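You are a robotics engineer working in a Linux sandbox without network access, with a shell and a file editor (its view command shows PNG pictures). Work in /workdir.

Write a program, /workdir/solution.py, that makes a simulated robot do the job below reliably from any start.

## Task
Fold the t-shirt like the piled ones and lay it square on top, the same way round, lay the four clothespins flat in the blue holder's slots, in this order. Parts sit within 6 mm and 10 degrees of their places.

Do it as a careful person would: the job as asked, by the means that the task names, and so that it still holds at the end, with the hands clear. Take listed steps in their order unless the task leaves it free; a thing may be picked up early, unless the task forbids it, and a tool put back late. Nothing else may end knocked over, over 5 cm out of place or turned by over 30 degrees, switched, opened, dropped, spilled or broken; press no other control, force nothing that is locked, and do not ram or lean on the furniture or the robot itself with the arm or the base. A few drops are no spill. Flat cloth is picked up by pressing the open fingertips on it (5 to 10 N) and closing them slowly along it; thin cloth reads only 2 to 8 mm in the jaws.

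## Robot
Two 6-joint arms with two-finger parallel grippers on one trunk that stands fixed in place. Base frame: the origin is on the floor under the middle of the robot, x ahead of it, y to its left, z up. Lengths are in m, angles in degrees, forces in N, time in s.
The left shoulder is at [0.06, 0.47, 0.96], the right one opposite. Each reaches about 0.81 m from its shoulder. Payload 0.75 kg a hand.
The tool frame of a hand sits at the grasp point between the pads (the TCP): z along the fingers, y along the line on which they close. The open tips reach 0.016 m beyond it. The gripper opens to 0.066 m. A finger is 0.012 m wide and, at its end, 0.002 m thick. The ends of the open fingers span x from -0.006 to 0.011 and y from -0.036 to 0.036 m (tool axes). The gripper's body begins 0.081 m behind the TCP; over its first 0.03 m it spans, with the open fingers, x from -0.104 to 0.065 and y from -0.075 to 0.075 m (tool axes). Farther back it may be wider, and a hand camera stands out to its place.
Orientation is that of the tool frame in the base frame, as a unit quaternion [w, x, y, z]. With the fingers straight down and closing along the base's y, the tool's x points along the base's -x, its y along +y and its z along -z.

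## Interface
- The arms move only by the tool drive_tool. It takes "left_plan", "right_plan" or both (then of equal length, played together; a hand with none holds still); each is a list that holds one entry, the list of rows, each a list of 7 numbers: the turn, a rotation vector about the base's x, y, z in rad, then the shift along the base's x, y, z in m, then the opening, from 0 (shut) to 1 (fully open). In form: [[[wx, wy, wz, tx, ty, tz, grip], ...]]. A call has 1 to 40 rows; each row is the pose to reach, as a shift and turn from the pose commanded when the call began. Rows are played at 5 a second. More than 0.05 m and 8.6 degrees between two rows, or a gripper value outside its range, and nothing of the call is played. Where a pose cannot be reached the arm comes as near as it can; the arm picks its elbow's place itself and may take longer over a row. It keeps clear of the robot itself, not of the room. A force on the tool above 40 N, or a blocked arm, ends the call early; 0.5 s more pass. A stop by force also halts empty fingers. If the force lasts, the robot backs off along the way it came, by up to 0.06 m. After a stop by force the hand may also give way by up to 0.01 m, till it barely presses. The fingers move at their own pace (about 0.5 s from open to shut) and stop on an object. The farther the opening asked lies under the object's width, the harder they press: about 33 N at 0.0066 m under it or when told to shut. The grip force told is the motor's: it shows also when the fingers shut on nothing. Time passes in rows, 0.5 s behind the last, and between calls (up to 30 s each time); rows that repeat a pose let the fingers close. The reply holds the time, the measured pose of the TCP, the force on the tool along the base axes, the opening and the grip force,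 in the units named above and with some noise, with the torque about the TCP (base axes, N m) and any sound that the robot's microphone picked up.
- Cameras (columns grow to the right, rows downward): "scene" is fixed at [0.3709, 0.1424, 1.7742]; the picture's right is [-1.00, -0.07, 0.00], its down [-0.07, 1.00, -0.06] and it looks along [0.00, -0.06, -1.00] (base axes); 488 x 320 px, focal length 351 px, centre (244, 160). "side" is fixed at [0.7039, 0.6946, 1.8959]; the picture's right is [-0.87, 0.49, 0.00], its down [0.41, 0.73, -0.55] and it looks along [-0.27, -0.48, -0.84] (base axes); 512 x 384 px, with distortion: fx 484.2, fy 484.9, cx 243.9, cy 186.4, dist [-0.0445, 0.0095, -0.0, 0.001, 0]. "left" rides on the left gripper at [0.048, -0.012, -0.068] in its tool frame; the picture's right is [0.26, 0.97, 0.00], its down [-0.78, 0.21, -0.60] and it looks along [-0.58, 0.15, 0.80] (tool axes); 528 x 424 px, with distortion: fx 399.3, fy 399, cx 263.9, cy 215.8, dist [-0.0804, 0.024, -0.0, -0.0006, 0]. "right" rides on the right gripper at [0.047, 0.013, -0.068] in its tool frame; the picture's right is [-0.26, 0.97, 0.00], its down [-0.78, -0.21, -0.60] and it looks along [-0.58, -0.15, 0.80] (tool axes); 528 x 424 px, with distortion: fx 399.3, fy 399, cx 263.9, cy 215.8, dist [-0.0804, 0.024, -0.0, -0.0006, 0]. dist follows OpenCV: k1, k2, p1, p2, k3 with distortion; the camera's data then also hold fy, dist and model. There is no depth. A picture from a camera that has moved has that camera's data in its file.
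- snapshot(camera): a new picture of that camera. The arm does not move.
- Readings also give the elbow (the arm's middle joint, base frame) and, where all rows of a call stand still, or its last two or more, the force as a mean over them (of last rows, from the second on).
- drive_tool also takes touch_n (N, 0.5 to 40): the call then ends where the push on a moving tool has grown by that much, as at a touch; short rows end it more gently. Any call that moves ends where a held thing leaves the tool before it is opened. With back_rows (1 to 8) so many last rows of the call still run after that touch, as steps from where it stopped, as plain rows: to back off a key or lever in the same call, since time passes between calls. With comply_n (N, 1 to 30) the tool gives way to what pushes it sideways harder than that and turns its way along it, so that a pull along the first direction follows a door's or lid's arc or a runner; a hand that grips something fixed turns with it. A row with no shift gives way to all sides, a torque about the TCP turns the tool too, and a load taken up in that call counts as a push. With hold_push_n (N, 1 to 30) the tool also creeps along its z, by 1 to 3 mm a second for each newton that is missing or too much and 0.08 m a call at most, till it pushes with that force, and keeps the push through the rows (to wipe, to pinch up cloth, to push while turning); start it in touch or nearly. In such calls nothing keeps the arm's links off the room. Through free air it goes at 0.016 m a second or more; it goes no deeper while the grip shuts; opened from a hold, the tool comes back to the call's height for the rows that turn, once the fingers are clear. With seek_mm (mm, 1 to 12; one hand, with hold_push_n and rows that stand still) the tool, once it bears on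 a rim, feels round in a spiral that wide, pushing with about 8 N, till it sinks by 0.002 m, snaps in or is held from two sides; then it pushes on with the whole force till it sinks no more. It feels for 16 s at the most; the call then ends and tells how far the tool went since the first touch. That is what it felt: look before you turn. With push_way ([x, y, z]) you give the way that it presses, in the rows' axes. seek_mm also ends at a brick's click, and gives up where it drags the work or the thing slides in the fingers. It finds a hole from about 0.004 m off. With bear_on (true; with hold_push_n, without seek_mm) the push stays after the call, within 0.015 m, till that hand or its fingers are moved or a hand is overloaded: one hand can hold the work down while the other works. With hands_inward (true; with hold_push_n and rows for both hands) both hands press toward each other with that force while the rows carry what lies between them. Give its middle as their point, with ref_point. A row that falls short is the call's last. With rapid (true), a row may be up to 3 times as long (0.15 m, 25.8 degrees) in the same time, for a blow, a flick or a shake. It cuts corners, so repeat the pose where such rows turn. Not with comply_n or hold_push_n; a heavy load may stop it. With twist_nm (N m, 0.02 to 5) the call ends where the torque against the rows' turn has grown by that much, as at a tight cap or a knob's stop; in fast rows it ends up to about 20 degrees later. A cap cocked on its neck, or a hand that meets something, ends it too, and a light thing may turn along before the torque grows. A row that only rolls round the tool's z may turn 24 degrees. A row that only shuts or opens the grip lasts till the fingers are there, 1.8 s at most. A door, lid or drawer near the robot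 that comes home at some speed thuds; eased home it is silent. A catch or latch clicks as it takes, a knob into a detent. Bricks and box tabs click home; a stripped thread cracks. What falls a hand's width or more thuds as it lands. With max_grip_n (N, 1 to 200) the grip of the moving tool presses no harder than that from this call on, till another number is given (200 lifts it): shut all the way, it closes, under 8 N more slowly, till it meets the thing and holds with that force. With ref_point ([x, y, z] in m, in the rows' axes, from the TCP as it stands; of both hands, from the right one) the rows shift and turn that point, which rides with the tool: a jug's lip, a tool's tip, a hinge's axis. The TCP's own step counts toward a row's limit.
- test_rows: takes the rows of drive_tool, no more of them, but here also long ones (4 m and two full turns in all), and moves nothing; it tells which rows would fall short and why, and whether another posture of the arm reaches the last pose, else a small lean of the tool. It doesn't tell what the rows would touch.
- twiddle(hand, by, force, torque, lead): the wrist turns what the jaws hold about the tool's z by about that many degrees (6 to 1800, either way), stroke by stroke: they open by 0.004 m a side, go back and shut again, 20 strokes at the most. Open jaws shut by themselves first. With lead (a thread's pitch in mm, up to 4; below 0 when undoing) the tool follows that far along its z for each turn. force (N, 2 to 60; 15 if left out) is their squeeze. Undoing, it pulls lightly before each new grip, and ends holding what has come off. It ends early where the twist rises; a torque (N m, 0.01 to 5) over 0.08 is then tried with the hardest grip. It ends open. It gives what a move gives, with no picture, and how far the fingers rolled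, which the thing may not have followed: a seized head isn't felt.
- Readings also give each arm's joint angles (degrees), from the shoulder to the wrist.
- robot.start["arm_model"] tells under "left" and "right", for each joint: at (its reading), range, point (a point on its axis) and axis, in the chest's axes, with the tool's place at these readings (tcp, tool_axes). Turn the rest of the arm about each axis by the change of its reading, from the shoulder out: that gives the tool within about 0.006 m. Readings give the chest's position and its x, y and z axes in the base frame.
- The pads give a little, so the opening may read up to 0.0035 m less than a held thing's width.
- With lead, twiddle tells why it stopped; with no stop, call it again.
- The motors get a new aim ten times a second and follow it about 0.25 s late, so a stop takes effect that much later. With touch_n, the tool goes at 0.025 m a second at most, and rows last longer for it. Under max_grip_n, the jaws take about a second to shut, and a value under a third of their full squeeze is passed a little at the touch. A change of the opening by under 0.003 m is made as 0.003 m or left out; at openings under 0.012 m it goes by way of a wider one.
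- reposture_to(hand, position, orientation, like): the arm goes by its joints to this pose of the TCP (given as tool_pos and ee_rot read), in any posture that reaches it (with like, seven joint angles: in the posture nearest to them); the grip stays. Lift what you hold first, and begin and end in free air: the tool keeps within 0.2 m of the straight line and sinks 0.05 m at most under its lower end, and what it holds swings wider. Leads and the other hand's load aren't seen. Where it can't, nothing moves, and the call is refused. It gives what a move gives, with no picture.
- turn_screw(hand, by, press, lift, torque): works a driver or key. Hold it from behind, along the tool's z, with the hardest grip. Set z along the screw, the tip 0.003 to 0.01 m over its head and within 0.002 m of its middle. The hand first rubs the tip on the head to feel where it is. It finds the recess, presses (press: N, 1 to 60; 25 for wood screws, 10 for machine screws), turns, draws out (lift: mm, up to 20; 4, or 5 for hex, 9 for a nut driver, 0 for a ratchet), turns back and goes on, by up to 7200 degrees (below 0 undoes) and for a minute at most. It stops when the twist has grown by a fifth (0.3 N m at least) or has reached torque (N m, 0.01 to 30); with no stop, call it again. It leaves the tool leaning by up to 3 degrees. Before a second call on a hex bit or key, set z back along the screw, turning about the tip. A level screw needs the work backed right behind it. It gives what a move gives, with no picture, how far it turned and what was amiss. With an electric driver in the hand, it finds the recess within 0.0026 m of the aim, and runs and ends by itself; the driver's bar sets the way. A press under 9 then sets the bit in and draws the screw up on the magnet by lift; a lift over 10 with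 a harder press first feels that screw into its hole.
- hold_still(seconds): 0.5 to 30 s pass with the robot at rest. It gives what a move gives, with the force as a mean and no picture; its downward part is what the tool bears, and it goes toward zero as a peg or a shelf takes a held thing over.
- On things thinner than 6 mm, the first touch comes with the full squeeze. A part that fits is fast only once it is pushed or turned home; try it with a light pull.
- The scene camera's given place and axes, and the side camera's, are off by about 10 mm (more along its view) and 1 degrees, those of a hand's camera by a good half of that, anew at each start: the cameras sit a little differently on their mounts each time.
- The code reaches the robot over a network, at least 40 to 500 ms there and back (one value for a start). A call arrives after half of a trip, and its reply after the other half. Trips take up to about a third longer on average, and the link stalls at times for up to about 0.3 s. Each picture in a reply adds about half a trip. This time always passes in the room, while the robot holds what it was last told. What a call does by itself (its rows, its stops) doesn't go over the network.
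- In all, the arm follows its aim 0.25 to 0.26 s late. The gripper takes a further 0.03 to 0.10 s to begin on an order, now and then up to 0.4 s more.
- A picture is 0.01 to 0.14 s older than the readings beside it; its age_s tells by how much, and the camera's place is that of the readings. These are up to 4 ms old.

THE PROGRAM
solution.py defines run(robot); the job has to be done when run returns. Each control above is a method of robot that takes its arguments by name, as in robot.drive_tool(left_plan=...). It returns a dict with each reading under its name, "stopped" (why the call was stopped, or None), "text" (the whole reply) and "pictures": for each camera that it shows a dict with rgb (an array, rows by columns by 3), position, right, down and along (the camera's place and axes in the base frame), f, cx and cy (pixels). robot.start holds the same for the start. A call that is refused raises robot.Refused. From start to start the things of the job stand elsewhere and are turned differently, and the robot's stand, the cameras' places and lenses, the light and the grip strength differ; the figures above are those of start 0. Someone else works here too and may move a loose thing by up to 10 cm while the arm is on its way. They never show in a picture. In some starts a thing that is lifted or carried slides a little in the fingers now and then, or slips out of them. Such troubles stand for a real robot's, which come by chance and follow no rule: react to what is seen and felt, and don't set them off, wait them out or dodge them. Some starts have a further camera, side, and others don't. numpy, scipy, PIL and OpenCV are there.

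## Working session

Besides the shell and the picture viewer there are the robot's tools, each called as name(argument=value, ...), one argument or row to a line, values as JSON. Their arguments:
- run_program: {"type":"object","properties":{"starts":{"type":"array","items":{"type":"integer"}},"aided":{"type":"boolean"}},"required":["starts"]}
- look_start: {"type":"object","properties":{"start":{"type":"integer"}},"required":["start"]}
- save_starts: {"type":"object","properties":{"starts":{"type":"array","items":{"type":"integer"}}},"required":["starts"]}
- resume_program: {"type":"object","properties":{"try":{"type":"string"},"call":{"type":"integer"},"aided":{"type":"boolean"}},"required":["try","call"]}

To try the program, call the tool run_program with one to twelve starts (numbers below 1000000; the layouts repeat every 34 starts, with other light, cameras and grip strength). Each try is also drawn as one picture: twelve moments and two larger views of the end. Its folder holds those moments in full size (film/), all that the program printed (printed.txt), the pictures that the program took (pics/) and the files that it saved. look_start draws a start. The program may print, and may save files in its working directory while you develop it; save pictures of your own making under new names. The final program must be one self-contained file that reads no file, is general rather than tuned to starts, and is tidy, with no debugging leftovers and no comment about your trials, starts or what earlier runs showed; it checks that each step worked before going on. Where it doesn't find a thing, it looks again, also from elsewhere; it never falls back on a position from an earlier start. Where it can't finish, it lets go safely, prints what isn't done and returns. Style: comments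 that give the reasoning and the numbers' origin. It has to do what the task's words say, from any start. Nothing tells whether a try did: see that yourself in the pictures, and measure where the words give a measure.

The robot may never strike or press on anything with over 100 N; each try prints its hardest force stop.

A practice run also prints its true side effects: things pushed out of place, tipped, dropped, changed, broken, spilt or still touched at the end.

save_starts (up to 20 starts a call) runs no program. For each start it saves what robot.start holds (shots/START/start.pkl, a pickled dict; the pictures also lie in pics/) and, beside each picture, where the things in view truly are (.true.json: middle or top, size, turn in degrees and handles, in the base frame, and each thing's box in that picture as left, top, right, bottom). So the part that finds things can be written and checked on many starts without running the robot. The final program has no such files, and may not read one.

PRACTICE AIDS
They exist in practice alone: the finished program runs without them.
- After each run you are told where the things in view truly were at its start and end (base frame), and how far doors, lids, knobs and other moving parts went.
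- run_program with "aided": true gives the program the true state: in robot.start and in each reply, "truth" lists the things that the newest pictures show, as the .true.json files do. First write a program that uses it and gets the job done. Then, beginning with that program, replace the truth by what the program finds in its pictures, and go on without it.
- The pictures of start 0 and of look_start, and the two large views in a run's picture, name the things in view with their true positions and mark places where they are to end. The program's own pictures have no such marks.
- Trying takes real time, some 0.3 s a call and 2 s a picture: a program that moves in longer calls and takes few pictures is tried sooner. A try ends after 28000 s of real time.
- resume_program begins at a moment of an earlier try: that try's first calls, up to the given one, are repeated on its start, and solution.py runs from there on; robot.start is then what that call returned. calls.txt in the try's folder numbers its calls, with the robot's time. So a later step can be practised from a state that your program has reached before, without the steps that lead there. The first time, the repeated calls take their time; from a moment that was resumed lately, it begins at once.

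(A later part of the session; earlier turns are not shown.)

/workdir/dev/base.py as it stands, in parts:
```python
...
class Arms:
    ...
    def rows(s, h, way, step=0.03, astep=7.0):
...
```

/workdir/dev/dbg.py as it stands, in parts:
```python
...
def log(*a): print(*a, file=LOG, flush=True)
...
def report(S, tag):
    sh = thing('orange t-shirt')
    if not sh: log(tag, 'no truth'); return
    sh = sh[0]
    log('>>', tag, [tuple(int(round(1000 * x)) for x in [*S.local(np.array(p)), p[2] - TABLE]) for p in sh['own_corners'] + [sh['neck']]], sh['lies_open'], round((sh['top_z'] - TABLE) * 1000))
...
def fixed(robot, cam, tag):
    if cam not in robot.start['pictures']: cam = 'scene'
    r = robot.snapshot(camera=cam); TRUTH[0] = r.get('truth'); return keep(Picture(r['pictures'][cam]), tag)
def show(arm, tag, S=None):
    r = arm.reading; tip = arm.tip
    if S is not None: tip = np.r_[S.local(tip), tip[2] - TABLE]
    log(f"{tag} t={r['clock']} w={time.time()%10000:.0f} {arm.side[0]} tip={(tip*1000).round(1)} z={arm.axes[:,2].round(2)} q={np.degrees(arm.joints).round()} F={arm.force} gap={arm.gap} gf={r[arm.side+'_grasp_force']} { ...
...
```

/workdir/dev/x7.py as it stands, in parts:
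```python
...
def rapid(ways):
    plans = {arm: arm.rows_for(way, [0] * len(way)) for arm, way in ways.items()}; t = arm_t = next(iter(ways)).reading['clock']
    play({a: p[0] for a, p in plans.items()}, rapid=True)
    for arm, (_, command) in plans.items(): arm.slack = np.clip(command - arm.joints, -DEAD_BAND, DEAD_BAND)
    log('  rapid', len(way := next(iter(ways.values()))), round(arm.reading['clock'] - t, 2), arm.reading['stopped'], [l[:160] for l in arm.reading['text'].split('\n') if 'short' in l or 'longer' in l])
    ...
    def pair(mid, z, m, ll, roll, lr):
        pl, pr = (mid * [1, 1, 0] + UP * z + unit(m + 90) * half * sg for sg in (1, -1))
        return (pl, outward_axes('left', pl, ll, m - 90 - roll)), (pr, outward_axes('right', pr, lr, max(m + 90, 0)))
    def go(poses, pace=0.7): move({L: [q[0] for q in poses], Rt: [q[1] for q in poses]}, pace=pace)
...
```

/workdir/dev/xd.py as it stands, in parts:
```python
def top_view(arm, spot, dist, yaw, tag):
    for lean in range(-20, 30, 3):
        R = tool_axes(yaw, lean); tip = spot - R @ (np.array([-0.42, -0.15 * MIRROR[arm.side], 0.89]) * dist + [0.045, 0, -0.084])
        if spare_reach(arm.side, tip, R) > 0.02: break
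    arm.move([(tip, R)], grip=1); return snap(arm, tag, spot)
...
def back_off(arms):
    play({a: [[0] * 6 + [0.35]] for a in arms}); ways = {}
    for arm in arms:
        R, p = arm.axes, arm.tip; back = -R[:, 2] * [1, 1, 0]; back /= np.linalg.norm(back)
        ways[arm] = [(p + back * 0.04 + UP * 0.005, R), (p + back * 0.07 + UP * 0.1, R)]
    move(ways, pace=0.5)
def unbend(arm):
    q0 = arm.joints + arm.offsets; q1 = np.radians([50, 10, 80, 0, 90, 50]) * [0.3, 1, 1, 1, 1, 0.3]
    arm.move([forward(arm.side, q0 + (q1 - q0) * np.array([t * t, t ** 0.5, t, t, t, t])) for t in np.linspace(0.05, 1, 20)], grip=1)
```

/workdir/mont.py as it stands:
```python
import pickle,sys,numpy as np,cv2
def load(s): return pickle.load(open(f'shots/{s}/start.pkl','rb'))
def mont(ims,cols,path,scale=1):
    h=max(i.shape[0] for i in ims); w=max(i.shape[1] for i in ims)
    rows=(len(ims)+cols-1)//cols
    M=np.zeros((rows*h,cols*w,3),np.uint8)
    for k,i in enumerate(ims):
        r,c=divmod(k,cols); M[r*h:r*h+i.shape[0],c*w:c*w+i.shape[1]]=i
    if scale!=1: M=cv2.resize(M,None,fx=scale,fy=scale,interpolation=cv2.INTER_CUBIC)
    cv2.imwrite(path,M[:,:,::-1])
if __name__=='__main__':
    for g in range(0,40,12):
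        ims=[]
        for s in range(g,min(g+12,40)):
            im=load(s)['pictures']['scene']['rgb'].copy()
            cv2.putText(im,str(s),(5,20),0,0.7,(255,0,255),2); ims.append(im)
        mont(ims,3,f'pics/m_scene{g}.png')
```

```bash
cd /workdir; cat dev/x6.py dev/x7.py
```

```text
V = {  # option, du, fold height, end
 10: ('Z', 0.028, 0.07, -0.03),
 8:  ('Z', 0.028, 0.10, -0.03),
 33: ('Z', 0.022, 0.13, -0.03),
 4:  ('Z', 0.034, 0.085, -0.015),
 6:  ('Z', 0.028, 0.16, -0.015),
 3:  ('X', 0.034, 0.06, 0.40),
 9:  ('X', 0.028, 0.085, 0.40),
 2:  ('X', 0.040, 0.11, 0.40),
}
def top_view(arm, spot, dist, yaw, tag):
    for lean in range(-20, 30, 3):
        R = tool_axes(yaw, lean); tip = spot - R @ (np.array([-0.42, -0.15 * MIRROR[arm.side], 0.89]) * dist + [0.045, 0, -0.084])
        if spare_reach(arm.side, tip, R) > 0.02: break
    arm.move([(tip, R)], grip=1); return snap(arm, tag, spot)
def outline(p, near, z):
    m = cv2.morphologyEx(colours(p.rgb)[0].astype(np.uint8), cv2.MORPH_CLOSE, np.ones((5, 5), np.uint8))
    cs = [c for c in cv2.findContours(m, cv2.RETR_EXTERNAL, cv2.CHAIN_APPROX_NONE)[0] if cv2.contourArea(c) > 1500]
    c = max(cs, key=lambda c: cv2.pointPolygonTest(c, tuple(map(float, p.pixels(near))), True))
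    return p.on_plane(c[:, 0], near[2] + z)
def plan_lay(P, half):
    best = None
    for phi in range(-30, 70, 2):
        for du in np.arange(-0.15, 0.03, 0.01):
            for dv in np.arange(-0.03, 0.12, 0.01):
                A = P.shifted(du, dv, phi - P.yaw); r = lambda s, u, v: np.linalg.norm((A(u, v) - SHOULDER[s])[:2])
                if r('left', 0.10, half) > 0.795 or r('right', 0.10, -half) > 0.795 or r('left', -0.105, half) > 0.76: continue
                cost = np.hypot(du, dv) + 0.0012 * abs(phi - P.yaw)
                if best is None or cost < best[0]: best = cost, A
    return best[1]
def level_axes(side, tip, yaw):
    for lean in range(0, 42):
        R = tool_axes(yaw, lean)
        if spare_reach(side, tip, R) > 0.02: break
    return R
def press_move(arm, c0, c1, yaw, dyaw, S, push=4, z=0.012, early=1.0):
    n = int(max(abs(dyaw) / 10, np.linalg.norm(c1 - c0) / 0.04)) + 1
    lean = max(np.degrees(np.arccos(-level_axes(arm.side, c0 + (c1 - c0) * t, yaw + dyaw * t)[2, 2])) for t in (0, 0.5, 1))
    R = tool_axes(yaw, lean)
    arm.move([(c0 + UP * (z + 0.05), R)], grip=1); arm.move([(c0 + UP * z, R)])
    arm.send([[0] * 6 + [1]] * 6, hold_push_n=push, push_way=[0, 0, -1]); show(arm, 'press', S)
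    t = arm.tip; d = (c1 - c0) * [1, 1, 0]
    arm.move([(t + d * min(1, early * k / n), about_z(np.radians(dyaw * k / n)) @ arm.axes) for k in range(1, n + 1)], pace=0.6, hold_push_n=push, push_way=[0, 0, -1]); show(arm, 'slid', S)
    arm.move([(arm.tip + UP * 0.06, arm.axes)])
def scoop(Rt, spot, m, alpha, beta, B, sgap=0.045):
    R = tipped(beta, m) @ tool_axes(m + 90, alpha); yv = -R[:, 1] * np.sign(R[2, 1]); out = unit(m)
    tip = spot - out * 0.006 + UP * 0.009 - yv * sgap / 2; log('spare', spare_reach('right', tip, R))
    Rt.move([(tip + out * 0.04 + UP * 0.1, R)], grip=sgap / FULL_GAP)
    Rt.move([(tip + out * 0.025 + UP * 0.02, R)]); Rt.move([(tip + out * 0.022 + UP * 0.003, R)]); snap(Rt, 's0'); show(Rt, 's0', B)
    Rt.move([(tip, R)], pace=0.3); Rt.send([[0] * 6 + [0]]); snap(Rt, 's2'); show(Rt, 's2', B)
def back_off(arms):
    play({a: [[0] * 6 + [0.35]] for a in arms}); ways = {}
    for arm in arms:
        R, p = arm.axes, arm.tip; back = -R[:, 2] * [1, 1, 0]; back /= np.linalg.norm(back)
        ways[arm] = [(p + back * 0.04 + UP * 0.005, R), (p + back * 0.07 + UP * 0.1, R)]
    move(ways, pace=0.5)
def unbend(arm):
    q0 = arm.joints + arm.offsets; q1 = np.radians([50, 10, 80, 0, 90, 50]) * [0.3, 1, 1, 1, 1, 0.3]
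    arm.move([forward(arm.side, q0 + (q1 - q0) * np.array([t * t, t ** 0.5, t, t, t, t])) for t in np.linspace(0.05, 1, 20)], grip=1)
def run(robot):
    L, Rt, S, T = setup(robot, True); S0 = S
    v = V[start_id(robot)]; log(v); opt, du, fh, uend = v; F = 0.093
    TRUTH[0] = robot.start['truth']
    if not thing('folded orange t-shirt'): Rt.move([Rt.view_pose(np.array([0.62, -0.17, 0.78]), 0.4, 20, 0)]); snap(Rt, 'tmp'); park(Rt)
    pile = max(thing('folded orange t-shirt'), key=lambda t: t['centre'][2]); log('pile', pile['centre'], pile['yaw'])
    c = S0(*T.local(np.array(pile['centre']))); P = Frame(c[0], c[1], pile['yaw'] + 90 + S0.yaw - T.yaw)
    fold_side(L, S, T, 1, 0.5, du, F, 0.5, 0.022, 'l')
    d = 0.0
    while np.linalg.norm((S(0.29, -0.225 + d) - SHOULDER['left'])[:2]) > 0.66: d += 0.01
    if d > 0.015:
        slide(L, S(0.22, 0.06), S(0.22, 0.06 + d), S.yaw - 90, 0, S); S = S.shifted(0, d)
        S = refit([overview(L, S, T, 'V1b')], S, (0.22, -0.2), 0.25)
    fold_side(L, S, T, -1, 0.5, du, F, 0.5, 0.03, 'r')
    B, ln, wd = blob(overview(L, S, T, 'V2'), S(0.22, 0), 0.006, S.yaw)
    # turn the strip
    h = 90 if opt == 'X' else -90; c1 = np.array([max(0.40, S0.origin[0] + 0.09), S0(0.1, 0.05)[1], TABLE])
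    press_move(L, B(0.21, 0), c1, B.yaw, h - B.yaw, B, early=1.3)
    G = Frame(c1[0], c1[1], h).shifted(-0.21, 0)
    B, ln, wd = blob(top_view(L, G(0.22, 0), 0.46, -70, 'V2b'), G(0.22, 0), 0.006, G.yaw)
    if opt == 'Z': B = B.shifted(ln, 0, 180); uend = ln - uend - 0.012
    p = top_view(L, B(0.0, 0), 0.2, 0, 'hh'); o = B.local(outline(p, B(0.03, 0), 0.003)); o = o[abs(o[:, 0]) < 0.05]
    tips = o[o[:, 0] < o[:, 0].min() + 0.004] if opt == 'X' else o[(o[:, 0] < 0.02)]
    side = o[o[:, 0] > 0.035]; vm = (side[:, 1].min() + side[:, 1].max()) / 2; u0 = o[abs(o[:, 1] - vm) < 0.008, 0].min(); log('edge', u0, vm)
    R0 = edge_pinch(L, B(u0, vm), B.yaw, -1, B, gap=0.024)
    R1 = tool_axes(B.yaw - 90, 40, B.yaw + 180); way = []
    for a in np.arange(15, 181, 15):
        t = (1 - np.cos(np.radians(a))) / 2
        p = B(u0 + 0.008 + (uend - u0 - 0.016) * t, vm * (1 - t), 0.006 + fh * np.sin(np.radians(a)) ** 0.9 + 0.03 * t * t)
        way.append((p, within_reach('left', p, blend(R0, R1, min(1, a / 110)))))
    L.move(way[:5], pace=0.8); fixed(robot, 'side', 'mid'); L.move(way[5:-1], pace=0.8); L.move(way[-1:]); show(L, 'down', B)
    release(L, B)
    B, ln, wd = blob(top_view(L, B(0.31, 0), 0.36, -30, 'V3'), B(0.32, 0), 0.012, B.yaw); report(T, 'V3')
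    if opt == 'X':
        xr = max(0.36, S0.origin[0]); G = Frame(xr, -0.47 + np.sqrt(0.68 ** 2 - (xr - 0.06) ** 2), 100).shifted(0, -0.08)
    else:
        G = Frame(0.50, 0.07, 75).shifted(0, 0.08)
    press_move(L, B(0.11, 0), G(0.11, 0), B.yaw - 90, G.yaw - B.yaw, G, z=0.018)
    p = top_view(L, G(0.10, 0), 0.36, G.yaw - 180, 'V4'); B, ln, wd = blob(p, G(0.11, 0), 0.012, G.yaw); report(T, 'V4')
    o = B.local(outline(p, B(0.1, 0), 0.014)); e = o[o[:, 0] < 0.035]; lo, hi = e[:, 1].min() + 0.016, e[:, 1].max() - 0.016
    cl, cr = [B(np.min(o[abs(o[:, 1] - w) < 0.008, 0]), w) for w in (lo, hi)]; log('corners', B.local(cl), B.local(cr))
    m = heading_of(cl - cr) - 90
    if opt == 'Z':
        L.move([L.view_pose(P(0, 0.08, 0.03), 0.52, -40, 20)])
        scoop(Rt, cl, m, 12, -40, B)
        def at(p, h, yaw, lean):
            p = p * [1, 1, 0] + UP * (TABLE + h); return p, outward_axes('right', p, lean, yaw)
        end = P(0, 0) + unit(-95) * 0.128; over = P(0, 0) + unit(80) * 0.14
        while np.linalg.norm((over - SHOULDER['right'])[:2]) > 0.755: over = over - unit(20) * 0.005
        t0 = Rt.tip; yaw = m + 90
        Rt.move([(t0 + UP * 0.04, Rt.axes), at(t0 * 0.5 + over * 0.5, 0.08, yaw, 45), at(over, 0.095, yaw, 50)], pace=0.5); snap(L, 'y0')
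        Rt.move([at(over * 0.65 + end * 0.35, 0.09, yaw - 10, 45)], pace=0.5); snap(L, 'y1')
        Rt.move([at(over * 0.3 + end * 0.7, 0.08, yaw - 15, 45)], pace=0.5); snap(L, 'y2')
        Rt.move([at(end, 0.068, yaw - 20, 45)], pace=0.5); snap(L, 'y3'); show(Rt, 'laid', P)
        back_off([Rt]); Z = Frame(*P.origin[:2], 50)
    else:
        lgap = 0.04; Rl = tipped(-8, m) @ tool_axes(m - 90); out = unit(m)
        L.move([(cl + UP * 0.16, within_reach('left', cl + UP * 0.16, Rl))], grip=lgap / FULL_GAP)
        scoop(Rt, cr, m, 22, -34, B)
        spot = cl - out * (lgap / 2 - 0.005); op = lgap / FULL_GAP; Rl = within_reach('left', spot, Rl)
        L.move([(spot + UP * 0.06, Rl)]); L.move([(spot + UP * 0.04, Rl)]); L.move([(spot + UP * 0.012, Rl)], pace=0.5); show(L, 'low', B)
        wig = L.axes[:, 0] * [1, 1, 0] * 0.0003; n = 6
        L.send([[0] * 6 + [op]] * 3 + [[0, 0, 0, *(wig * (k % 2 * 2 - 1)), op * (1 - k / n)] for k in range(1, n + 1)] + [[0] * 7], hold_push_n=6, push_way=[0, 0, -1])
        L.send([[0] * 7]); show(L, 'pinch', B)
        a, b = L.tip, Rt.tip; half = np.linalg.norm((a - b)[:2]) / 2 + 0.002; mid = (a + b) / 2 * [1, 1, 0]; m = heading_of(a - b) - 90; log('half', half, 'm', m)
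        def pair(mid, z, m, ll, roll, lr):
            pl, pr = (mid * [1, 1, 0] + UP * z + unit(m + 90) * half * sg for sg in (1, -1))
            return (pl, outward_axes('left', pl, ll, m - 90 - roll)), (pr, outward_axes('right', pr, lr, max(m + 90 - 20, 0)))
        def go(poses, pace=0.7): move({L: [q[0] for q in poses], Rt: [q[1] for q in poses]}, pace=pace)
        go([pair(mid, 0.80, m, 0, 0, 42), pair(mid, 0.90, m, 0, 0, 42), pair(mid, 1.02, m, 0, 0, 50)]); show(L, 'hang'); show(Rt, 'hang'); fixed(robot, 'side', 'y0')
        A = plan_lay(P, half); log('A', P.local(A.origin), A.yaw, P.yaw)
        via = np.array([0.47, 0.0, 0]); end = A(0.10, 0)
        go([pair(mid * (1 - t) + via * t, 1.02, m + (A.yaw - m) * t, 30 * t, 0, 50 - 20 * t) for t in np.linspace(0.1, 1, 10)])
        go([pair(via * (1 - t) + end * t, 1.02, A.yaw, 30 + 30 * t, 0, 30 + 10 * t) for t in np.linspace(0.1, 1, 10)]); show(L, 'over', A); show(Rt, 'over', A); fixed(robot, 'side', 'y1')
        path = [pair(A(0.10 - 0.205 * t, 0), 0.782 + 0.03 + 0.19 * (1 - t ** 1.5), A.yaw, 55, 60 * t, 40 + 5 * t) for t in np.linspace(0, 1, 13)]
        go(path[:7], 0.7); fixed(robot, 'side', 'y2'); go(path[7:], 0.7); show(L, 'laid', A); show(Rt, 'laid', A); fixed(robot, 'side', 'y3')
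        back_off([L, Rt]); unbend(L); Z = A
        L.move([L.view_pose(P(0, 0.08, 0.03), 0.52, -40, 20)])
    unbend(Rt); snap(L, 'y4')
    top_view(Rt, P(0, 0, 0.05), 0.42, 25, 'V5'); report(P, 'V5')
    away = heading_of(P.origin - SHOULDER['right']); dy = P.yaw - Z.yaw
    press_move(Rt, Z(-0.01, 0, 0.042), P(-0.01, 0, 0.042), away - dy / 2, dy, P, z=0.022, push=3)
    top_view(Rt, P(0, 0, 0.05), 0.42, 25, 'V6'); report(P, 'V6'); snap(L, 'y5')
    park(Rt); fixed(robot, 'side', 'end'); log('pile', [(t['centre'], t['yaw']) for t in thing('folded orange t-shirt')])
import os
def restore(robot):
    rd = dict(robot.start); L, R = Arm(robot, 'left', rd), Arm(robot, 'right', rd); L.grip = R.grip = 0.0
    if rd['clock'] < 195: lo, ro, d, dy, pile, py, o, yaw = [-2.31,-0.83,0.96,3.52,1.07,-0.06], [0.92,-0.14,0,-0.07,-2.9,0.73], (-.003,.0042), 1.21, [0.66,-0.131,0.74], -3, (0.337,0.2505), 0
    else: lo, ro, d, dy, pile, py, o, yaw = [1.62,-0.49,0.32,-3.21,-1.27,-1.5], [1.21,0.2,-0.17,-3.8,1.05,-1.31], (-.0009,.0009), -0.67, [0.617,-0.207,0.74], 17, (0.2975,0.2155), 1.2
    L.offsets, R.offsets = np.radians(lo), np.radians(ro); T = Frame(*o, yaw); S = T.shifted(*d, dy); c = S(*T.local(np.array(pile)))
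    return L, R, Frame(c[0], c[1], py + dy), Frame(*pile[:2], py)
def rapid(ways):
    plans = {arm: arm.rows_for(way, [0] * len(way)) for arm, way in ways.items()}; t = arm_t = next(iter(ways)).reading['clock']
    play({a: p[0] for a, p in plans.items()}, rapid=True)
    for arm, (_, command) in plans.items(): arm.slack = np.clip(command - arm.joints, -DEAD_BAND, DEAD_BAND)
    log('  rapid', len(way := next(iter(ways.values()))), round(arm.reading['clock'] - t, 2), arm.reading['stopped'], [l[:160] for l in arm.reading['text'].split('\n') if 'short' in l or 'longer' in l])
def run(robot):
    L, Rt, P, PT = restore(robot)
    a, b = L.tip, Rt.tip; half = np.linalg.norm((a - b)[:2]) / 2 + 0.003; mid = (a + b) / 2 * [1, 1, 0]; m = heading_of(a - b) - 90
    def pair(mid, z, m, ll, roll, lr):
        pl, pr = (mid * [1, 1, 0] + UP * z + unit(m + 90) * half * sg for sg in (1, -1))
        return (pl, outward_axes('left', pl, ll, m - 90 - roll)), (pr, outward_axes('right', pr, lr, max(m + 90, 0)))
    def go(poses, pace=0.7): move({L: [q[0] for q in poses], Rt: [q[1] for q in poses]}, pace=pace)
    via = P(-0.2, 0); top = 0.782
    go([pair(mid * (1 - t) + via * t, 1.03, m + (P.yaw - m) * t, 40 * t, 0, 50 - 20 * t) for t in np.linspace(0.1, 1, 10)])
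    us = 0.1
    while np.linalg.norm((P(us, half) - SHOULDER['left'])[:2]) > 0.78: us -= 0.005
    log('us', us, 'half', half)
    end = -0.105
    trials = {
        'a': [(us - 0.2, 0.25), (us - 0.1, 0.25), (us, 0.25), (us - 0.01, 0.14), (us / 2 + end / 2, 0.07), (end, 0.04)],
        'b': [(us - 0.28, 0.25), (us - 0.14, 0.25), (us, 0.25), (us - 0.01, 0.12), (us / 2 + end / 2, 0.06), (end, 0.04)],
        'c': [(us - 0.26, 0.26), (us - 0.13, 0.26), (us, 0.20), (us - 0.02, 0.08), (end, 0.04)],
        'd': [(us - 0.26, 0.26), (us - 0.13, 0.26), (us, 0.23), (us - 0.08, 0.12), (end, 0.05), (end, 0.04)],
    }
    for name, way in trials.items():
        go([pair(P(way[0][0], 0), top + way[0][1], P.yaw, 40, 0, 30)]); robot.hold_still(seconds=2)
        poses = [pair(P(u, 0), top + h, P.yaw, 45, 0, 35) for u, h in way[1:]]
        rapid({L: [q[0] for q in poses], Rt: [q[1] for q in poses]}); show(L, name, P); show(Rt, name, P)
        fixed(robot, 'side', name); report(PT, name)
        if name != 'd': go([pair(P(end, 0), top + 0.12, P.yaw, 45, 0, 35), pair(P(end, 0), top + 0.26, P.yaw, 45, 0, 35)])
    back_off([L, Rt]); unbend(L); unbend(Rt); top_view(Rt, P(0, 0, 0.05), 0.42, 25, 'V5'); report(PT, 'V5')
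```

resume_program(
  try="014_start2",
  call=105,
  aided=true,
)

```text
start 2: the program crashed; ended at 206 s after 9 calls; force stops 0; side effects: ps tee is still touched; picture: runs/015_start2/film.png
truly, at the start (base frame, m): orange t-shirt middle [0.568, 0.251, 0.742], its own corners (two of the hem, then the upper outer ends) [[0.337, 0.084, 0.742], [0.337, 0.417, 0.742], [0.683, 0.503, 0.743], [0.683, -0.002, 0.743]], the middle of its top edge [0.771, 0.251, 0.742], 100% lying open; blue holder middle [0.438, -0.229, 0.746], turned 90.0 degrees; clothespin middle [0.355, -0.104, 0.748], turned 86.0 degrees; clothespin middle [0.433, 0.002, 0.748], turned 1.0 degrees; clothespin middle [0.422, -0.072, 0.748], turned 112.0 degrees; clothespin middle [0.49, -0.103, 0.748], turned -110.0 degrees; folded orange t-shirt middle [0.66, -0.131, 0.771], turned -93.0 degrees; folded orange t-shirt middle [0.67, -0.131, 0.75], turned -95.0 degrees
truly, at the end (base frame, m): orange t-shirt middle [0.349, -0.117, 0.956], its own corners (two of the hem, then the upper outer ends) [[0.348, -0.057, 0.875], [0.327, -0.161, 0.886], [0.361, -0.099, 0.858], [0.333, -0.132, 0.886]], the middle of its top edge [0.371, -0.103, 0.834], 9% lying open; blue holder middle [0.438, -0.229, 0.746], turned 90.0 degrees; clothespin middle [0.355, -0.104, 0.748], turned 86.0 degrees; clothespin middle [0.433, 0.002, 0.748], turned 1.0 degrees; clothespin middle [0.422, -0.072, 0.748], turned 112.0 degrees; clothespin middle [0.49, -0.103, 0.748], turned -110.0 degrees; folded orange t-shirt middle [0.66, -0.131, 0.771], turned -93.0 degrees
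Traceback (most recent call last):
  File "solution.py", line 688, in run
    rapid({L: [q[0] for q in poses], Rt: [q[1] for q in poses]}); show(L, name, P); show(Rt, name, P)
    ~~~~~^^^^^^^^^^^^^^^^^^^^^^^^^^^^^^^^^^^^^^^^^^^^^^^^^^^^^^^
  File "solution.py", line 663, in rapid
    play({a: p[0] for a, p in plans.items()}, rapid=True)
    ~~~~^^^^^^^^^^^^^^^^^^^^^^^^^^^^^^^^^^^^^^^^^^^^^^^^^
  File "solution.py", line 358, in play
    lead.reading.update(lead.robot.drive_tool(
                        ~~~~~~~~~~~~~~~~~~~~~^
Refused: row 2 steps farther than a row can; nothing moved
```

```bash
cd /workdir; cat runs/015_start2/log.txt | cut -c1-220; tail -12 runs/015_start2/calls.txt | cut -c1-200; cat build.py show.py crop.py | head -90
```

```text
us -0.03000000000000002 half 0.06667903953602197
  rapid 5 4.7 None []
a t=196.7 w=3592 l tip=[-118.5   65.4   80.3] z=[ 0.48 -0.52 -0.71] q=[ 49.  57.  53.  -2.  24. -46.] F=[ 6.2 -7.2 -1.7] gap=0.007 gf=13.6 
a t=196.7 w=3592 r tip=[-108.8  -68.1   77.5] z=[ 0.5   0.28 -0.82] q=[ 29.  33.  95.  -1.  20. -58.] F=[ 4.3  3.8 -1.5] gap=0.0055 gf=30.9 
>> a [(-3, 42, 52), (-19, -45, 48), (52, 13, 43), (-13, -29, 52), (76, 19, 43)] 0.28 99
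102 175.2 s drive_tool
103 179.5 s drive_tool
104 180.5 s drive_tool
105 183.8 s drive_tool
106 190.7 s drive_tool
107 192.0 s drive_tool
108 194.7 s hold_still
109 196.7 s drive_tool
110 196.9 s snapshot
111 199.8 s drive_tool
112 202.5 s drive_tool
113 205.2 s hold_still
"""build.py part... : joins dev parts into solution.py ('f' = all final parts); start_id maps saved starts"""
import sys,glob,pickle,os,json
ids=json.load(open('ids.json'))
for f in glob.glob('shots/*/start.pkl'):
    s=int(f.split('/')[1])
    if s not in ids.values():
        ids['%.4f_%.4f_%.4f'%tuple(pickle.load(open(f,'rb'))['pictures']['scene']['position'])]=s
json.dump(ids,open('ids.json','w'))
files=[]
for p in sys.argv[1:]: files+=sorted(glob.glob('dev/f[0-9]*.py')) if p=='f' else sorted(glob.glob(f'dev/f[{p[1:]}]_*.py')) if p[0]=='f' else [f'dev/{p}.py']
src=''.join(open(f).read().rstrip('\n')+'\n\n\n' for f in files).rstrip('\n')+'\n'
if 'start_id(' in src:
    src+=f"\nIDS={ids}\ndef start_id(robot):\n    return IDS.get('%.4f_%.4f_%.4f'%tuple(robot.start['pictures']['scene']['position']),-1)\n"
compile(src,'solution.py','exec')
open('solution.py','w').write(src)
"""show.py run tag[,tag..] [starts..]: rectified views around the shirt"""
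from scipy.spatial.transform import Rotation as Rot
import sys,glob,pickle,os,numpy as np,cv2
exec(open('dev/cam.py').read())
from mont import mont
run,tags=sys.argv[1],sys.argv[2].split(',')
dirs=[f'runs/{run}_start{s}' for s in sys.argv[3:]] or sorted(glob.glob(f'runs/{run}_*'))
res=float(os.environ.get('RES',0.0015)); W=float(os.environ.get('W',0.29)); L=float(os.environ.get('L',0.27)); Z=float(os.environ.get('Z',0.745))
ims=[]
for d in dirs:
  for tag in tags:
    f=f'{d}/{tag}.pkl'
    if not os.path.exists(f): ims.append(np.zeros((10,10,3),np.uint8)); continue
    D=pickle.load(open(f,'rb'))
    if os.environ.get('RAW'):
        im=cv2.resize(D['pic']['rgb'],None,fx=float(os.environ['RAW']),fy=float(os.environ['RAW']),interpolation=cv2.INTER_AREA)
    else:
        sh=[t for t in D['truth'] or [] if t['name']=='orange t-shirt']
        c=sh[0]['centre'] if sh else D.get('at',[0.53,0.28])
        im=ortho(D['pic'],Z,(c[0]-L,c[0]+L),(c[1]-W,c[1]+W),res)
    cv2.putText(im,d.split('start')[1]+' '+tag,(3,14),0,0.5,(255,0,255),1); ims.append(im)
mont(ims,int(os.environ.get('C',4)),'pics/a.png')
"""crop.py run tags starts.. : crops of fixed-camera pictures around the shirt (env H half size px, K zoom, C cols)"""
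import pickle,cv2,numpy as np,sys,os,glob
from mont import mont
run,tags=sys.argv[1],sys.argv[2].split(','); H=int(os.environ.get('H',80)); K=float(os.environ.get('K',1.5)); ims=[]
for d in [f'runs/{run}_start{s}' for s in sys.argv[3:]] or sorted(glob.glob(f'runs/{run}_*')):
  for tag in tags:
    if not os.path.exists(f'{d}/{tag}.pkl'): ims.append(np.zeros((10,10,3),np.uint8)); continue
    D=pickle.load(open(f'{d}/{tag}.pkl','rb')); p=D['pic']; sh=[t for t in D['truth'] or [] if t['name']=='orange t-shirt']
    c=np.array(sh[0]['centre'] if sh else [0.62,-0.12,0.85])-p['position']; z=c@p['along']
    x,y=int(p['cx']+p['f']*(c@p['right'])/z),int(p['cy']+p['f']*(c@p['down'])/z); x=min(max(x,0),500)+300; y=min(max(y,0),400)+300
    im=cv2.resize(cv2.copyMakeBorder(p['rgb'],300,400,300,400,0)[y-H:y+H,x-H:x+H],None,fx=K,fy=K,interpolation=cv2.INTER_CUBIC)
    cv2.putText(im,d.split('start')[1]+' '+tag,(3,14),0,0.5,(255,0,255),1); ims.append(im)
mont(ims,int(os.environ.get('C',5)),'pics/a.png')
```

View /workdir/runs/015_start2/film.png

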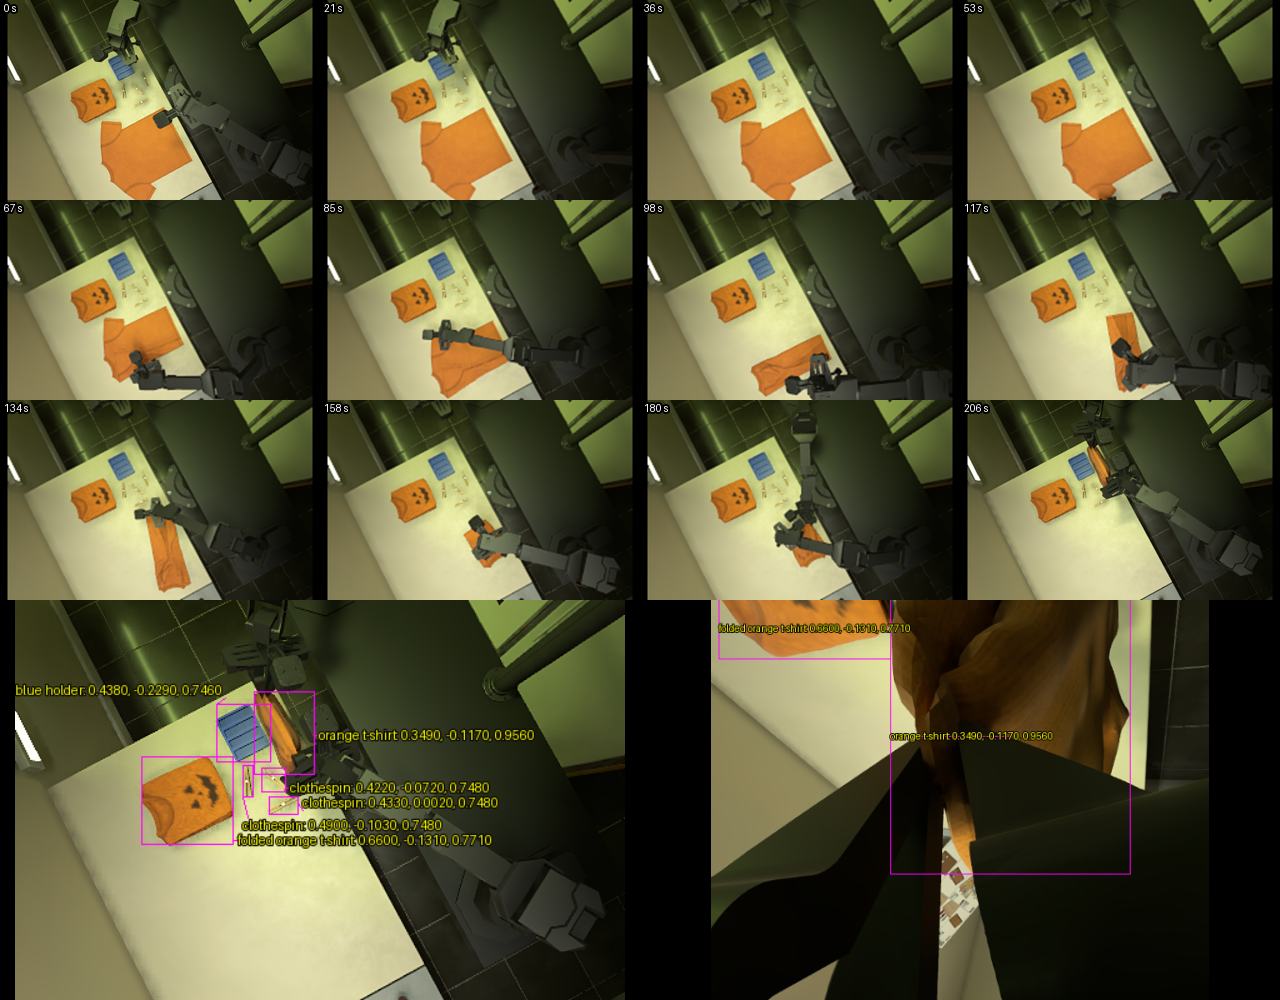

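```bash
cd /workdir; C=4 K=4 H=70 python3 crop.py 015 a 2; ls runs/015_start2 runs/015_start2/pics | head -30
```

```text
runs/015_start2:
a.pkl
calls.txt
film
film.png
log.txt
pics
printed.txt
solution.py

runs/015_start2/pics:
137_scene.json
137_scene.png
```

View /workdir/pics/a.png

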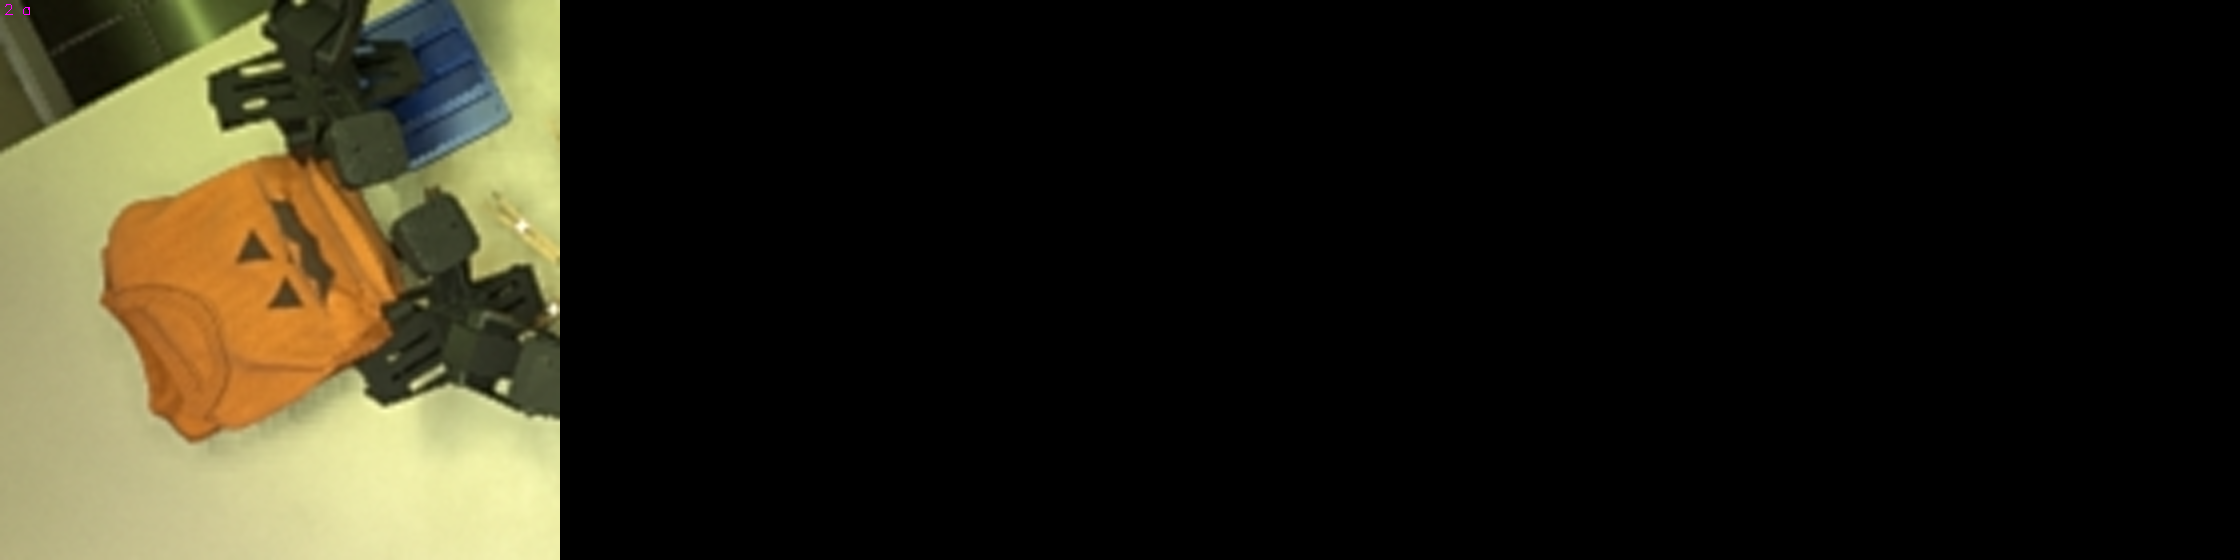

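```bash
cd /workdir
cat > chain.py <<'E'
import numpy as np
def sim(ways, L=0.21, delay=0.05, tau=(0.1,0.1), drag=1.0, quad=0.0, N=10, dt=0.002, floor=0.012, extra=0.7, trace=False):
    """ways: (K, rows+1, 2) u,h"""
    ways=np.array(ways,float); K,n,_=ways.shape; s=L/N
    x=ways[:,0][:,None,:]+np.stack([np.zeros(N+1),-s*np.arange(N+1)],1); v=np.zeros_like(x)
    f1=ways[:,0].copy(); f2=f1.copy(); tr=[]
    for k in range(int(((n-1)*0.2+extra)/dt)):
        t=max(k*dt-delay,0)/0.2; i=min(int(t),n-2); a=min(t-i,1); cmd=ways[:,i]*(1-a)+ways[:,i+1]*a
        f1+=(cmd-f1)*dt/tau[0]; f2+=(f1-f2)*dt/tau[1]
        v[...,1]-=9.81*dt; v*=1-drag*dt
        if quad:
            tg=np.gradient(x,axis=1); tg/=np.linalg.norm(tg,axis=-1,keepdims=True)+1e-9; nn=tg[...,::-1]*[1,-1]; vn=(v*nn).sum(-1,keepdims=True); v-=nn*vn*abs(vn)*quad*dt
        v[:,1:-1]+= 3*dt*(v[:,2:]+v[:,:-2]-2*v[:,1:-1])*10
        p=x+v*dt; p[:,0]=f2
        for it in range(6):
            for o in (0,1):
                d=p[:,o+1::2]-p[:,o:-1:2]; l=np.linalg.norm(d,axis=-1,keepdims=True); c=d*(1-s/np.maximum(l,1e-6))
                p[:,o+1::2]-=c/2; p[:,o:-1:2]+=c/2
                if o==0: p[:,1]-=c[:,0]/2; p[:,0]=f2
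            d=p[:,2:]-p[:,:-2]; l=np.linalg.norm(d,axis=-1,keepdims=True); c=d*(1-2*s/np.maximum(l,1e-6))*0.004
            p[:,2:]-=c; p[:,:-2]+=c; p[:,0]=f2
        pen=np.maximum(floor-p[...,1],0); p[...,1]+=pen; du=p[...,0]-x[...,0]; p[...,0]-=np.sign(du)*np.minimum(abs(du),pen*0.9)
        v=(p-x)/dt; x=p
        if trace and k%25==0: tr.append(x.copy())
    return (x,np.array(tr)) if trace else x
if __name__=='__main__':
    us=-0.03;end=-0.105
    a=[(us - 0.2, 0.25), (us - 0.1, 0.25), (us, 0.25), (us - 0.01, 0.14), (us / 2 + end / 2, 0.07), (end, 0.04)]
    for delay,tau in ((0.05,(0.1,0.1)),(0.15,(0.05,0.05)),(0.03,(0.2,0.02)),(0.11,(0.12,0.02))):
        print(delay,tau,[round(float(sim([a],delay=delay,tau=tau,drag=d,quad=q)[0,-1,0]),3) for d,q in ((0.2,0),(1,0),(3,0),(0.2,2))])
E
time python3 chain.py
```

```text
0.05 (0.1, 0.1) [-0.014, -0.039, -0.076, -0.046]
0.15 (0.05, 0.05) [0.048, -0.002, -0.052, -0.016]
0.03 (0.2, 0.02) [-0.027, -0.051, -0.086, -0.056]
0.11 (0.12, 0.02) [0.008, -0.023, -0.066, -0.033]
real	0m3.572s
user	0m3.614s
sys	0m0.040s
```

```bash
cd /workdir; cat > t.py <<'E'
from chain import *
import sys
rng=np.random.default_rng(0)
MODELS=[(0.05,(0.1,0.1),0.2,0),(0.15,(0.05,0.05),0.5,0.5),(0.11,(0.12,0.02),0.2,0)]
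def fix(w):
    w=w.copy(); w[...,0]=np.clip(w[...,0],-D,0); w[...,1]=np.clip(w[...,1],0.04,0.32); w[:,-1]=[-0.02,0.04]
    w[...,1]=np.where(np.arange(w.shape[1])<w.shape[1]-3,np.maximum(w[...,1],0.24),w[...,1])
    for i in range(w.shape[1]-2,-1,-1):
        d=w[:,i]-w[:,i+1]; l=np.linalg.norm(d,axis=-1,keepdims=True); w[:,i]=w[:,i+1]+d*np.minimum(1,0.135/np.maximum(l,1e-6))
    return w
def score(w): return np.array([sim(w,delay=a,tau=b,drag=c,quad=q,dt=0.004)[:,-1,0] for a,b,c,q in MODELS])
for n,D,init in ((4,0.26,[(-.26,.26),(-.13,.26),(0,.26),(0,.14),(0,.04)]),(6,0.2,[(0,.26),(-.1,.26),(-.2,.26),(-.1,.26),(0,.26),(0,.14),(0,.04)]),(6,0.26,[(0,.26),(-.1,.26),(-.2,.26),(-.1,.26),(0,.26),(0,.14),(0,.04)])):
    mu=np.array(init); sg=np.full(mu.shape,0.04)
    for g in range(12):
        w=fix(mu+sg*rng.standard_normal((200,*mu.shape))); s=score(w).mean(0); e=w[np.argsort(-s)[:25]]; mu=e.mean(0); sg=e.std(0)+0.002
    print(n,D,fix(mu[None])[0].round(3).tolist(),score(fix(mu[None])).ravel().round(3),score(fix(np.array([init]))).ravel().round(3),flush=True)
E
time python3 t.py
```

```text
4 0.26 [[-0.26, 0.278], [-0.132, 0.258], [-0.0, 0.242], [-0.0, 0.172], [-0.02, 0.04]] [0.137 0.156 0.15 ] [0.082 0.072 0.145]
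6 0.2 [[-0.004, 0.273], [-0.102, 0.253], [-0.196, 0.286], [-0.121, 0.267], [-0.002, 0.258], [-0.001, 0.158], [-0.02, 0.04]] [0.154 0.166 0.159] [0.155 0.077 0.161]
6 0.26 [[-0.009, 0.264], [-0.128, 0.268], [-0.256, 0.264], [-0.131, 0.28], [-0.001, 0.27], [-0.0, 0.157], [-0.02, 0.04]] [0.157 0.172 0.163] [0.155 0.077 0.161]
real	1m10.707s
user	1m10.743s
sys	0m0.048s
```

```bash
cd /workdir; python3 - <<'E'
s=open('dev/x7.py').read()
i=s.index("    log('us', us"); 
s=s[:i]+'''    log('us', us, 'half', half); us0 = us
    one = [[-0.255, 0.278], [-0.128, 0.258], [0, 0.242], [0, 0.168], [-0.02, 0.04]]
    two = [[-0.004, 0.273], [-0.102, 0.253], [-0.196, 0.286], [-0.121, 0.267], [-0.002, 0.258], [-0.001, 0.158], [-0.02, 0.04]]
    big = [[0, 0.264], [-0.128, 0.268], [-0.255, 0.264], [-0.128, 0.275], [0, 0.27], [0, 0.16], [-0.02, 0.04]]
    early = [[0, 0.264], [-0.128, 0.268], [-0.255, 0.264], [-0.128, 0.27], [-0.01, 0.235], [0, 0.125], [-0.02, 0.04]]
    trials = {'a': (one, -0.085), 'b': (two, -0.085), 'c': (big, -0.085), 'd': (early, -0.085), 'e': (big, us0)}
    for name, (way, us) in trials.items():
        go([pair(P(us + way[0][0], 0), top + way[0][1], P.yaw, 40, 0, 30)]); robot.hold_still(seconds=1.5)
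        poses = [pair(P(us + u, 0), top + h, P.yaw, 45, 0, 35) for u, h in way[1:]]
        try: rapid({L: [q[0] for q in poses], Rt: [q[1] for q in poses]})
        except robot.Refused as e: log(name, e); continue
        show(L, name, P); show(Rt, name, P)
        fixed(robot, 'side', name); report(PT, name)
        if name != 'e': go([pair(P(-0.105, 0), top + 0.12, P.yaw, 45, 0, 35), pair(P(-0.105, 0), top + 0.26, P.yaw, 45, 0, 35)])
    go([pair(P(-0.105, 0), top + 0.03, P.yaw, 45, 0, 35)], 0.4); report(PT, 'pulled')
    back_off([L, Rt]); unbend(L); unbend(Rt); top_view(Rt, P(0, 0, 0.05), 0.42, 25, 'V5'); report(PT, 'V5')
'''
open('dev/x7.py','w').write(s)
E
python3 build.py f dbg xc xd x7
```

```text
(no output)
```

resume_program(
  try="014_start2",
  call=105,
  aided=true,
)

```text
start 2: the program ran to its end; ended at 255 s after 31 calls; force stops 0; side effects: none; picture: runs/016_start2/film.png
truly, at the start (base frame, m): orange t-shirt middle [0.568, 0.251, 0.742], its own corners (two of the hem, then the upper outer ends) [[0.337, 0.084, 0.742], [0.337, 0.417, 0.742], [0.683, 0.503, 0.743], [0.683, -0.002, 0.743]], the middle of its top edge [0.771, 0.251, 0.742], 100% lying open; blue holder middle [0.438, -0.229, 0.746], turned 90.0 degrees; clothespin middle [0.355, -0.104, 0.748], turned 86.0 degrees; clothespin middle [0.433, 0.002, 0.748], turned 1.0 degrees; clothespin middle [0.422, -0.072, 0.748], turned 112.0 degrees; clothespin middle [0.49, -0.103, 0.748], turned -110.0 degrees; folded orange t-shirt middle [0.66, -0.131, 0.771], turned -93.0 degrees; folded orange t-shirt middle [0.67, -0.131, 0.75], turned -95.0 degrees
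truly, at the end (base frame, m): orange t-shirt middle [0.572, -0.126, 0.79], its own corners (two of the hem, then the upper outer ends) [[0.62, -0.045, 0.785], [0.583, -0.17, 0.784], [0.618, -0.121, 0.783], [0.593, -0.132, 0.783]], the middle of its top edge [0.644, -0.122, 0.783], 25% lying open; blue holder middle [0.438, -0.229, 0.746], turned 90.0 degrees; clothespin middle [0.355, -0.104, 0.748], turned 86.0 degrees; clothespin middle [0.433, 0.002, 0.748], turned 1.0 degrees; clothespin middle [0.422, -0.072, 0.748], turned 112.0 degrees; clothespin middle [0.49, -0.103, 0.748], turned -110.0 degrees; folded orange t-shirt middle [0.66, -0.131, 0.771], turned -93.0 degrees; folded orange t-shirt middle [0.67, -0.131, 0.75], turned -95.0 degrees
```

resume_program(
  try="014_start3",
  call=108,
  aided=true,
)

```text
start 3: the program ran to its end; ended at 284 s after 32 calls; force stops 0; side effects: none; picture: runs/017_start3/film.png
truly, at the start (base frame, m): orange t-shirt middle [0.529, 0.22, 0.742], its own corners (two of the hem, then the upper outer ends) [[0.301, 0.049, 0.742], [0.294, 0.382, 0.742], [0.639, 0.475, 0.743], [0.649, -0.03, 0.743]], the middle of its top edge [0.732, 0.224, 0.742], 100% lying open; blue holder middle [0.382, -0.278, 0.746], turned -179.0 degrees; clothespin middle [0.299, -0.152, 0.748], turned 86.0 degrees; clothespin middle [0.26, -0.214, 0.748], turned 98.0 degrees; clothespin middle [0.332, -0.046, 0.748], turned -66.0 degrees; clothespin middle [0.418, -0.129, 0.748], turned 59.0 degrees; folded orange t-shirt middle [0.617, -0.207, 0.771], turned -73.0 degrees; folded orange t-shirt middle [0.627, -0.196, 0.75], turned -76.0 degrees
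truly, at the end (base frame, m): orange t-shirt middle [0.538, -0.223, 0.781], its own corners (two of the hem, then the upper outer ends) [[0.527, -0.093, 0.749], [0.645, -0.279, 0.785], [0.631, -0.191, 0.783], [0.577, -0.169, 0.787]], the middle of its top edge [0.637, -0.151, 0.783], 32% lying open; blue holder middle [0.382, -0.278, 0.746], turned -179.0 degrees; clothespin middle [0.299, -0.152, 0.748], turned 86.0 degrees; clothespin middle [0.26, -0.214, 0.748], turned 98.0 degrees; clothespin middle [0.332, -0.046, 0.748], turned -66.0 degrees; clothespin middle [0.418, -0.129, 0.748], turned 59.0 degrees; folded orange t-shirt middle [0.617, -0.207, 0.771], turned -73.0 degrees; folded orange t-shirt middle [0.627, -0.196, 0.75], turned -76.0 degrees; mustard pot middle [0.347, 0.579, 0.757], turned 90.0 degrees; pepper pot middle [0.307, 0.634, 0.768], turned 90.0 degrees
```

```bash
cd /workdir; ls -d runs/01[5-9]*; for d in runs/01[6-9]*; do echo $d; grep -v " r tip" $d/log.txt | cut -c1-150; done
```

```text
runs/015_start2
runs/016_start2
runs/017_start3
runs/016_start2
us -0.03000000000000002 half 0.06667903953602197
  rapid 4 3.8 None []
a t=196.4 w=4036 l tip=[-113.8   65.2   81.2] z=[ 0.48 -0.52 -0.71] q=[ 49.  57.  52.  -3.  24. -46.] F=[ 0.6 -1.9  1.1] gap=0.0074 gf=14.5 
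>> a [(-16, 58, 51), (-35, -44, 48), (33, 6, 44), (-19, -27, 44), (47, 13, 46)] 0.23 100
  rapid 6 4.3 None []
b t=205.2 w=4085 l tip=[-112.2   65.6   98. ] z=[ 0.51 -0.52 -0.68] q=[ 49.  55.  54.  -5.  23. -44.] F=[ 0.9 -1.6  1.2] gap=0.007 gf=13.8 
>> b [(-14, 77, 45), (-32, -35, 48), (37, 20, 43), (-15, -13, 43), (59, 26, 43)] 0.27 115
  rapid 6 4.6 None []
c t=213.8 w=4129 l tip=[-113.1   71.7   94.6] z=[ 0.5  -0.52 -0.69] q=[ 49.  55.  56.  -4.  22. -45.] F=[ 0.3 -1.2  1.1] gap=0.0066 gf=13.0 
>> c [(-3, 76, 44), (-35, -44, 47), (38, 21, 43), (-21, -29, 46), (65, 19, 43)] 0.26 111
  rapid 6 4.6 None []
d t=222.5 w=4170 l tip=[-119.9   65.2   95.9] z=[ 0.5  -0.52 -0.69] q=[ 50.  54.  55.  -6.  23. -42.] F=[-0.1 -0.3  1.5] gap=0.0062 gf=11.0 
>> d [(-3, 82, 44), (-24, -41, 47), (12, 13, 45), (-3, 0, 46), (-5, 11, 43)] 0.22 112
e row 1 steps farther than a row can; nothing moved
>> pulled [(-3, 82, 44), (-24, -41, 47), (12, 13, 45), (-3, 0, 46), (-5, 11, 43)] 0.22 112
>> V5 [(-44, 84, 45), (-75, -43, 44), (-42, 8, 43), (-67, -5, 43), (-16, 8, 43)] 0.25 90
runs/017_start3
   SHORT right 0.029 [ 0.44  -0.337  1.03 ]  []
us -0.07500000000000001 half 0.07425747431317077
  rapid 4 4.3 None []
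a t=222.9 w=4928 l tip=[-119.6   74.1   87.1] z=[ 0.45 -0.72 -0.52] q=[ 55.  65.  43.   8.  15. -19.] F=[-2.4  2.   1.7] gap=0.0042 gf=25.7 
>> a [(-45, 99, 37), (-19, -78, 43), (-5, 12, 42), (-38, 21, 47), (24, 58, 43)] 0.26 110
  rapid 6 4.7 None []
b t=232.2 w=5011 l tip=[-119.8   84.   109.6] z=[ 0.47 -0.73 -0.5 ] q=[ 55.  60.  51.   3.  11. -16.] F=[ 2.  -4.9  0.3] gap=0.0042 gf=26.2 
>> b [(-54, 114, 7), (-10, -81, 43), (8, 10, 43), (-39, 39, 47), (25, 55, 43)] 0.26 132
   SHORT left 0.027 [ 0.489 -0.168  1.042]  []
  rapid 6 4.6 None []
c t=241.7 w=5057 l tip=[-114.2   74.9  103.2] z=[ 0.47 -0.73 -0.5 ] q=[ 55.  63.  45.   4.  14. -16.] F=[ 1.9 -2.6  0.6] gap=0.0042 gf=26.1 
>> c [(-46, 126, 4), (7, -76, 48), (25, 15, 43), (-26, 46, 47), (40, 52, 43)] 0.27 126
  rapid 6 4.5 None []
d t=250.9 w=5108 l tip=[-115.3   80.2  101.3] z=[ 0.47 -0.72 -0.51] q=[ 55.  62.  47.   5.  13. -18.] F=[ 1.4 -3.7 -0.3] gap=0.0042 gf=25.9 
>> d [(-44, 130, 7), (-19, -73, 43), (-2, 6, 47), (-24, 48, 47), (29, 37, 49)] 0.24 124
  rapid 6 4.7 None []
e t=260.4 w=5159 l tip=[-107.    74.9  107. ] z=[ 0.49 -0.72 -0.49] q=[ 55.  63.  44.   1.  13. -14.] F=[-0.5  0.5  1.2] gap=0.0042 gf=25.4 
>> e [(-56, 136, 10), (6, -77, 43), (22, 9, 43), (-22, 45, 46), (44, 43, 43)] 0.27 129
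>> pulled [(-56, 136, 10), (6, -77, 43), (22, 9, 43), (-22, 45, 46), (44, 43, 43)] 0.27 129
>> V5 [(-53, 135, 9), (6, -77, 45), (18, 11, 43), (-27, 48, 47), (35, 48, 43)] 0.32 77
```

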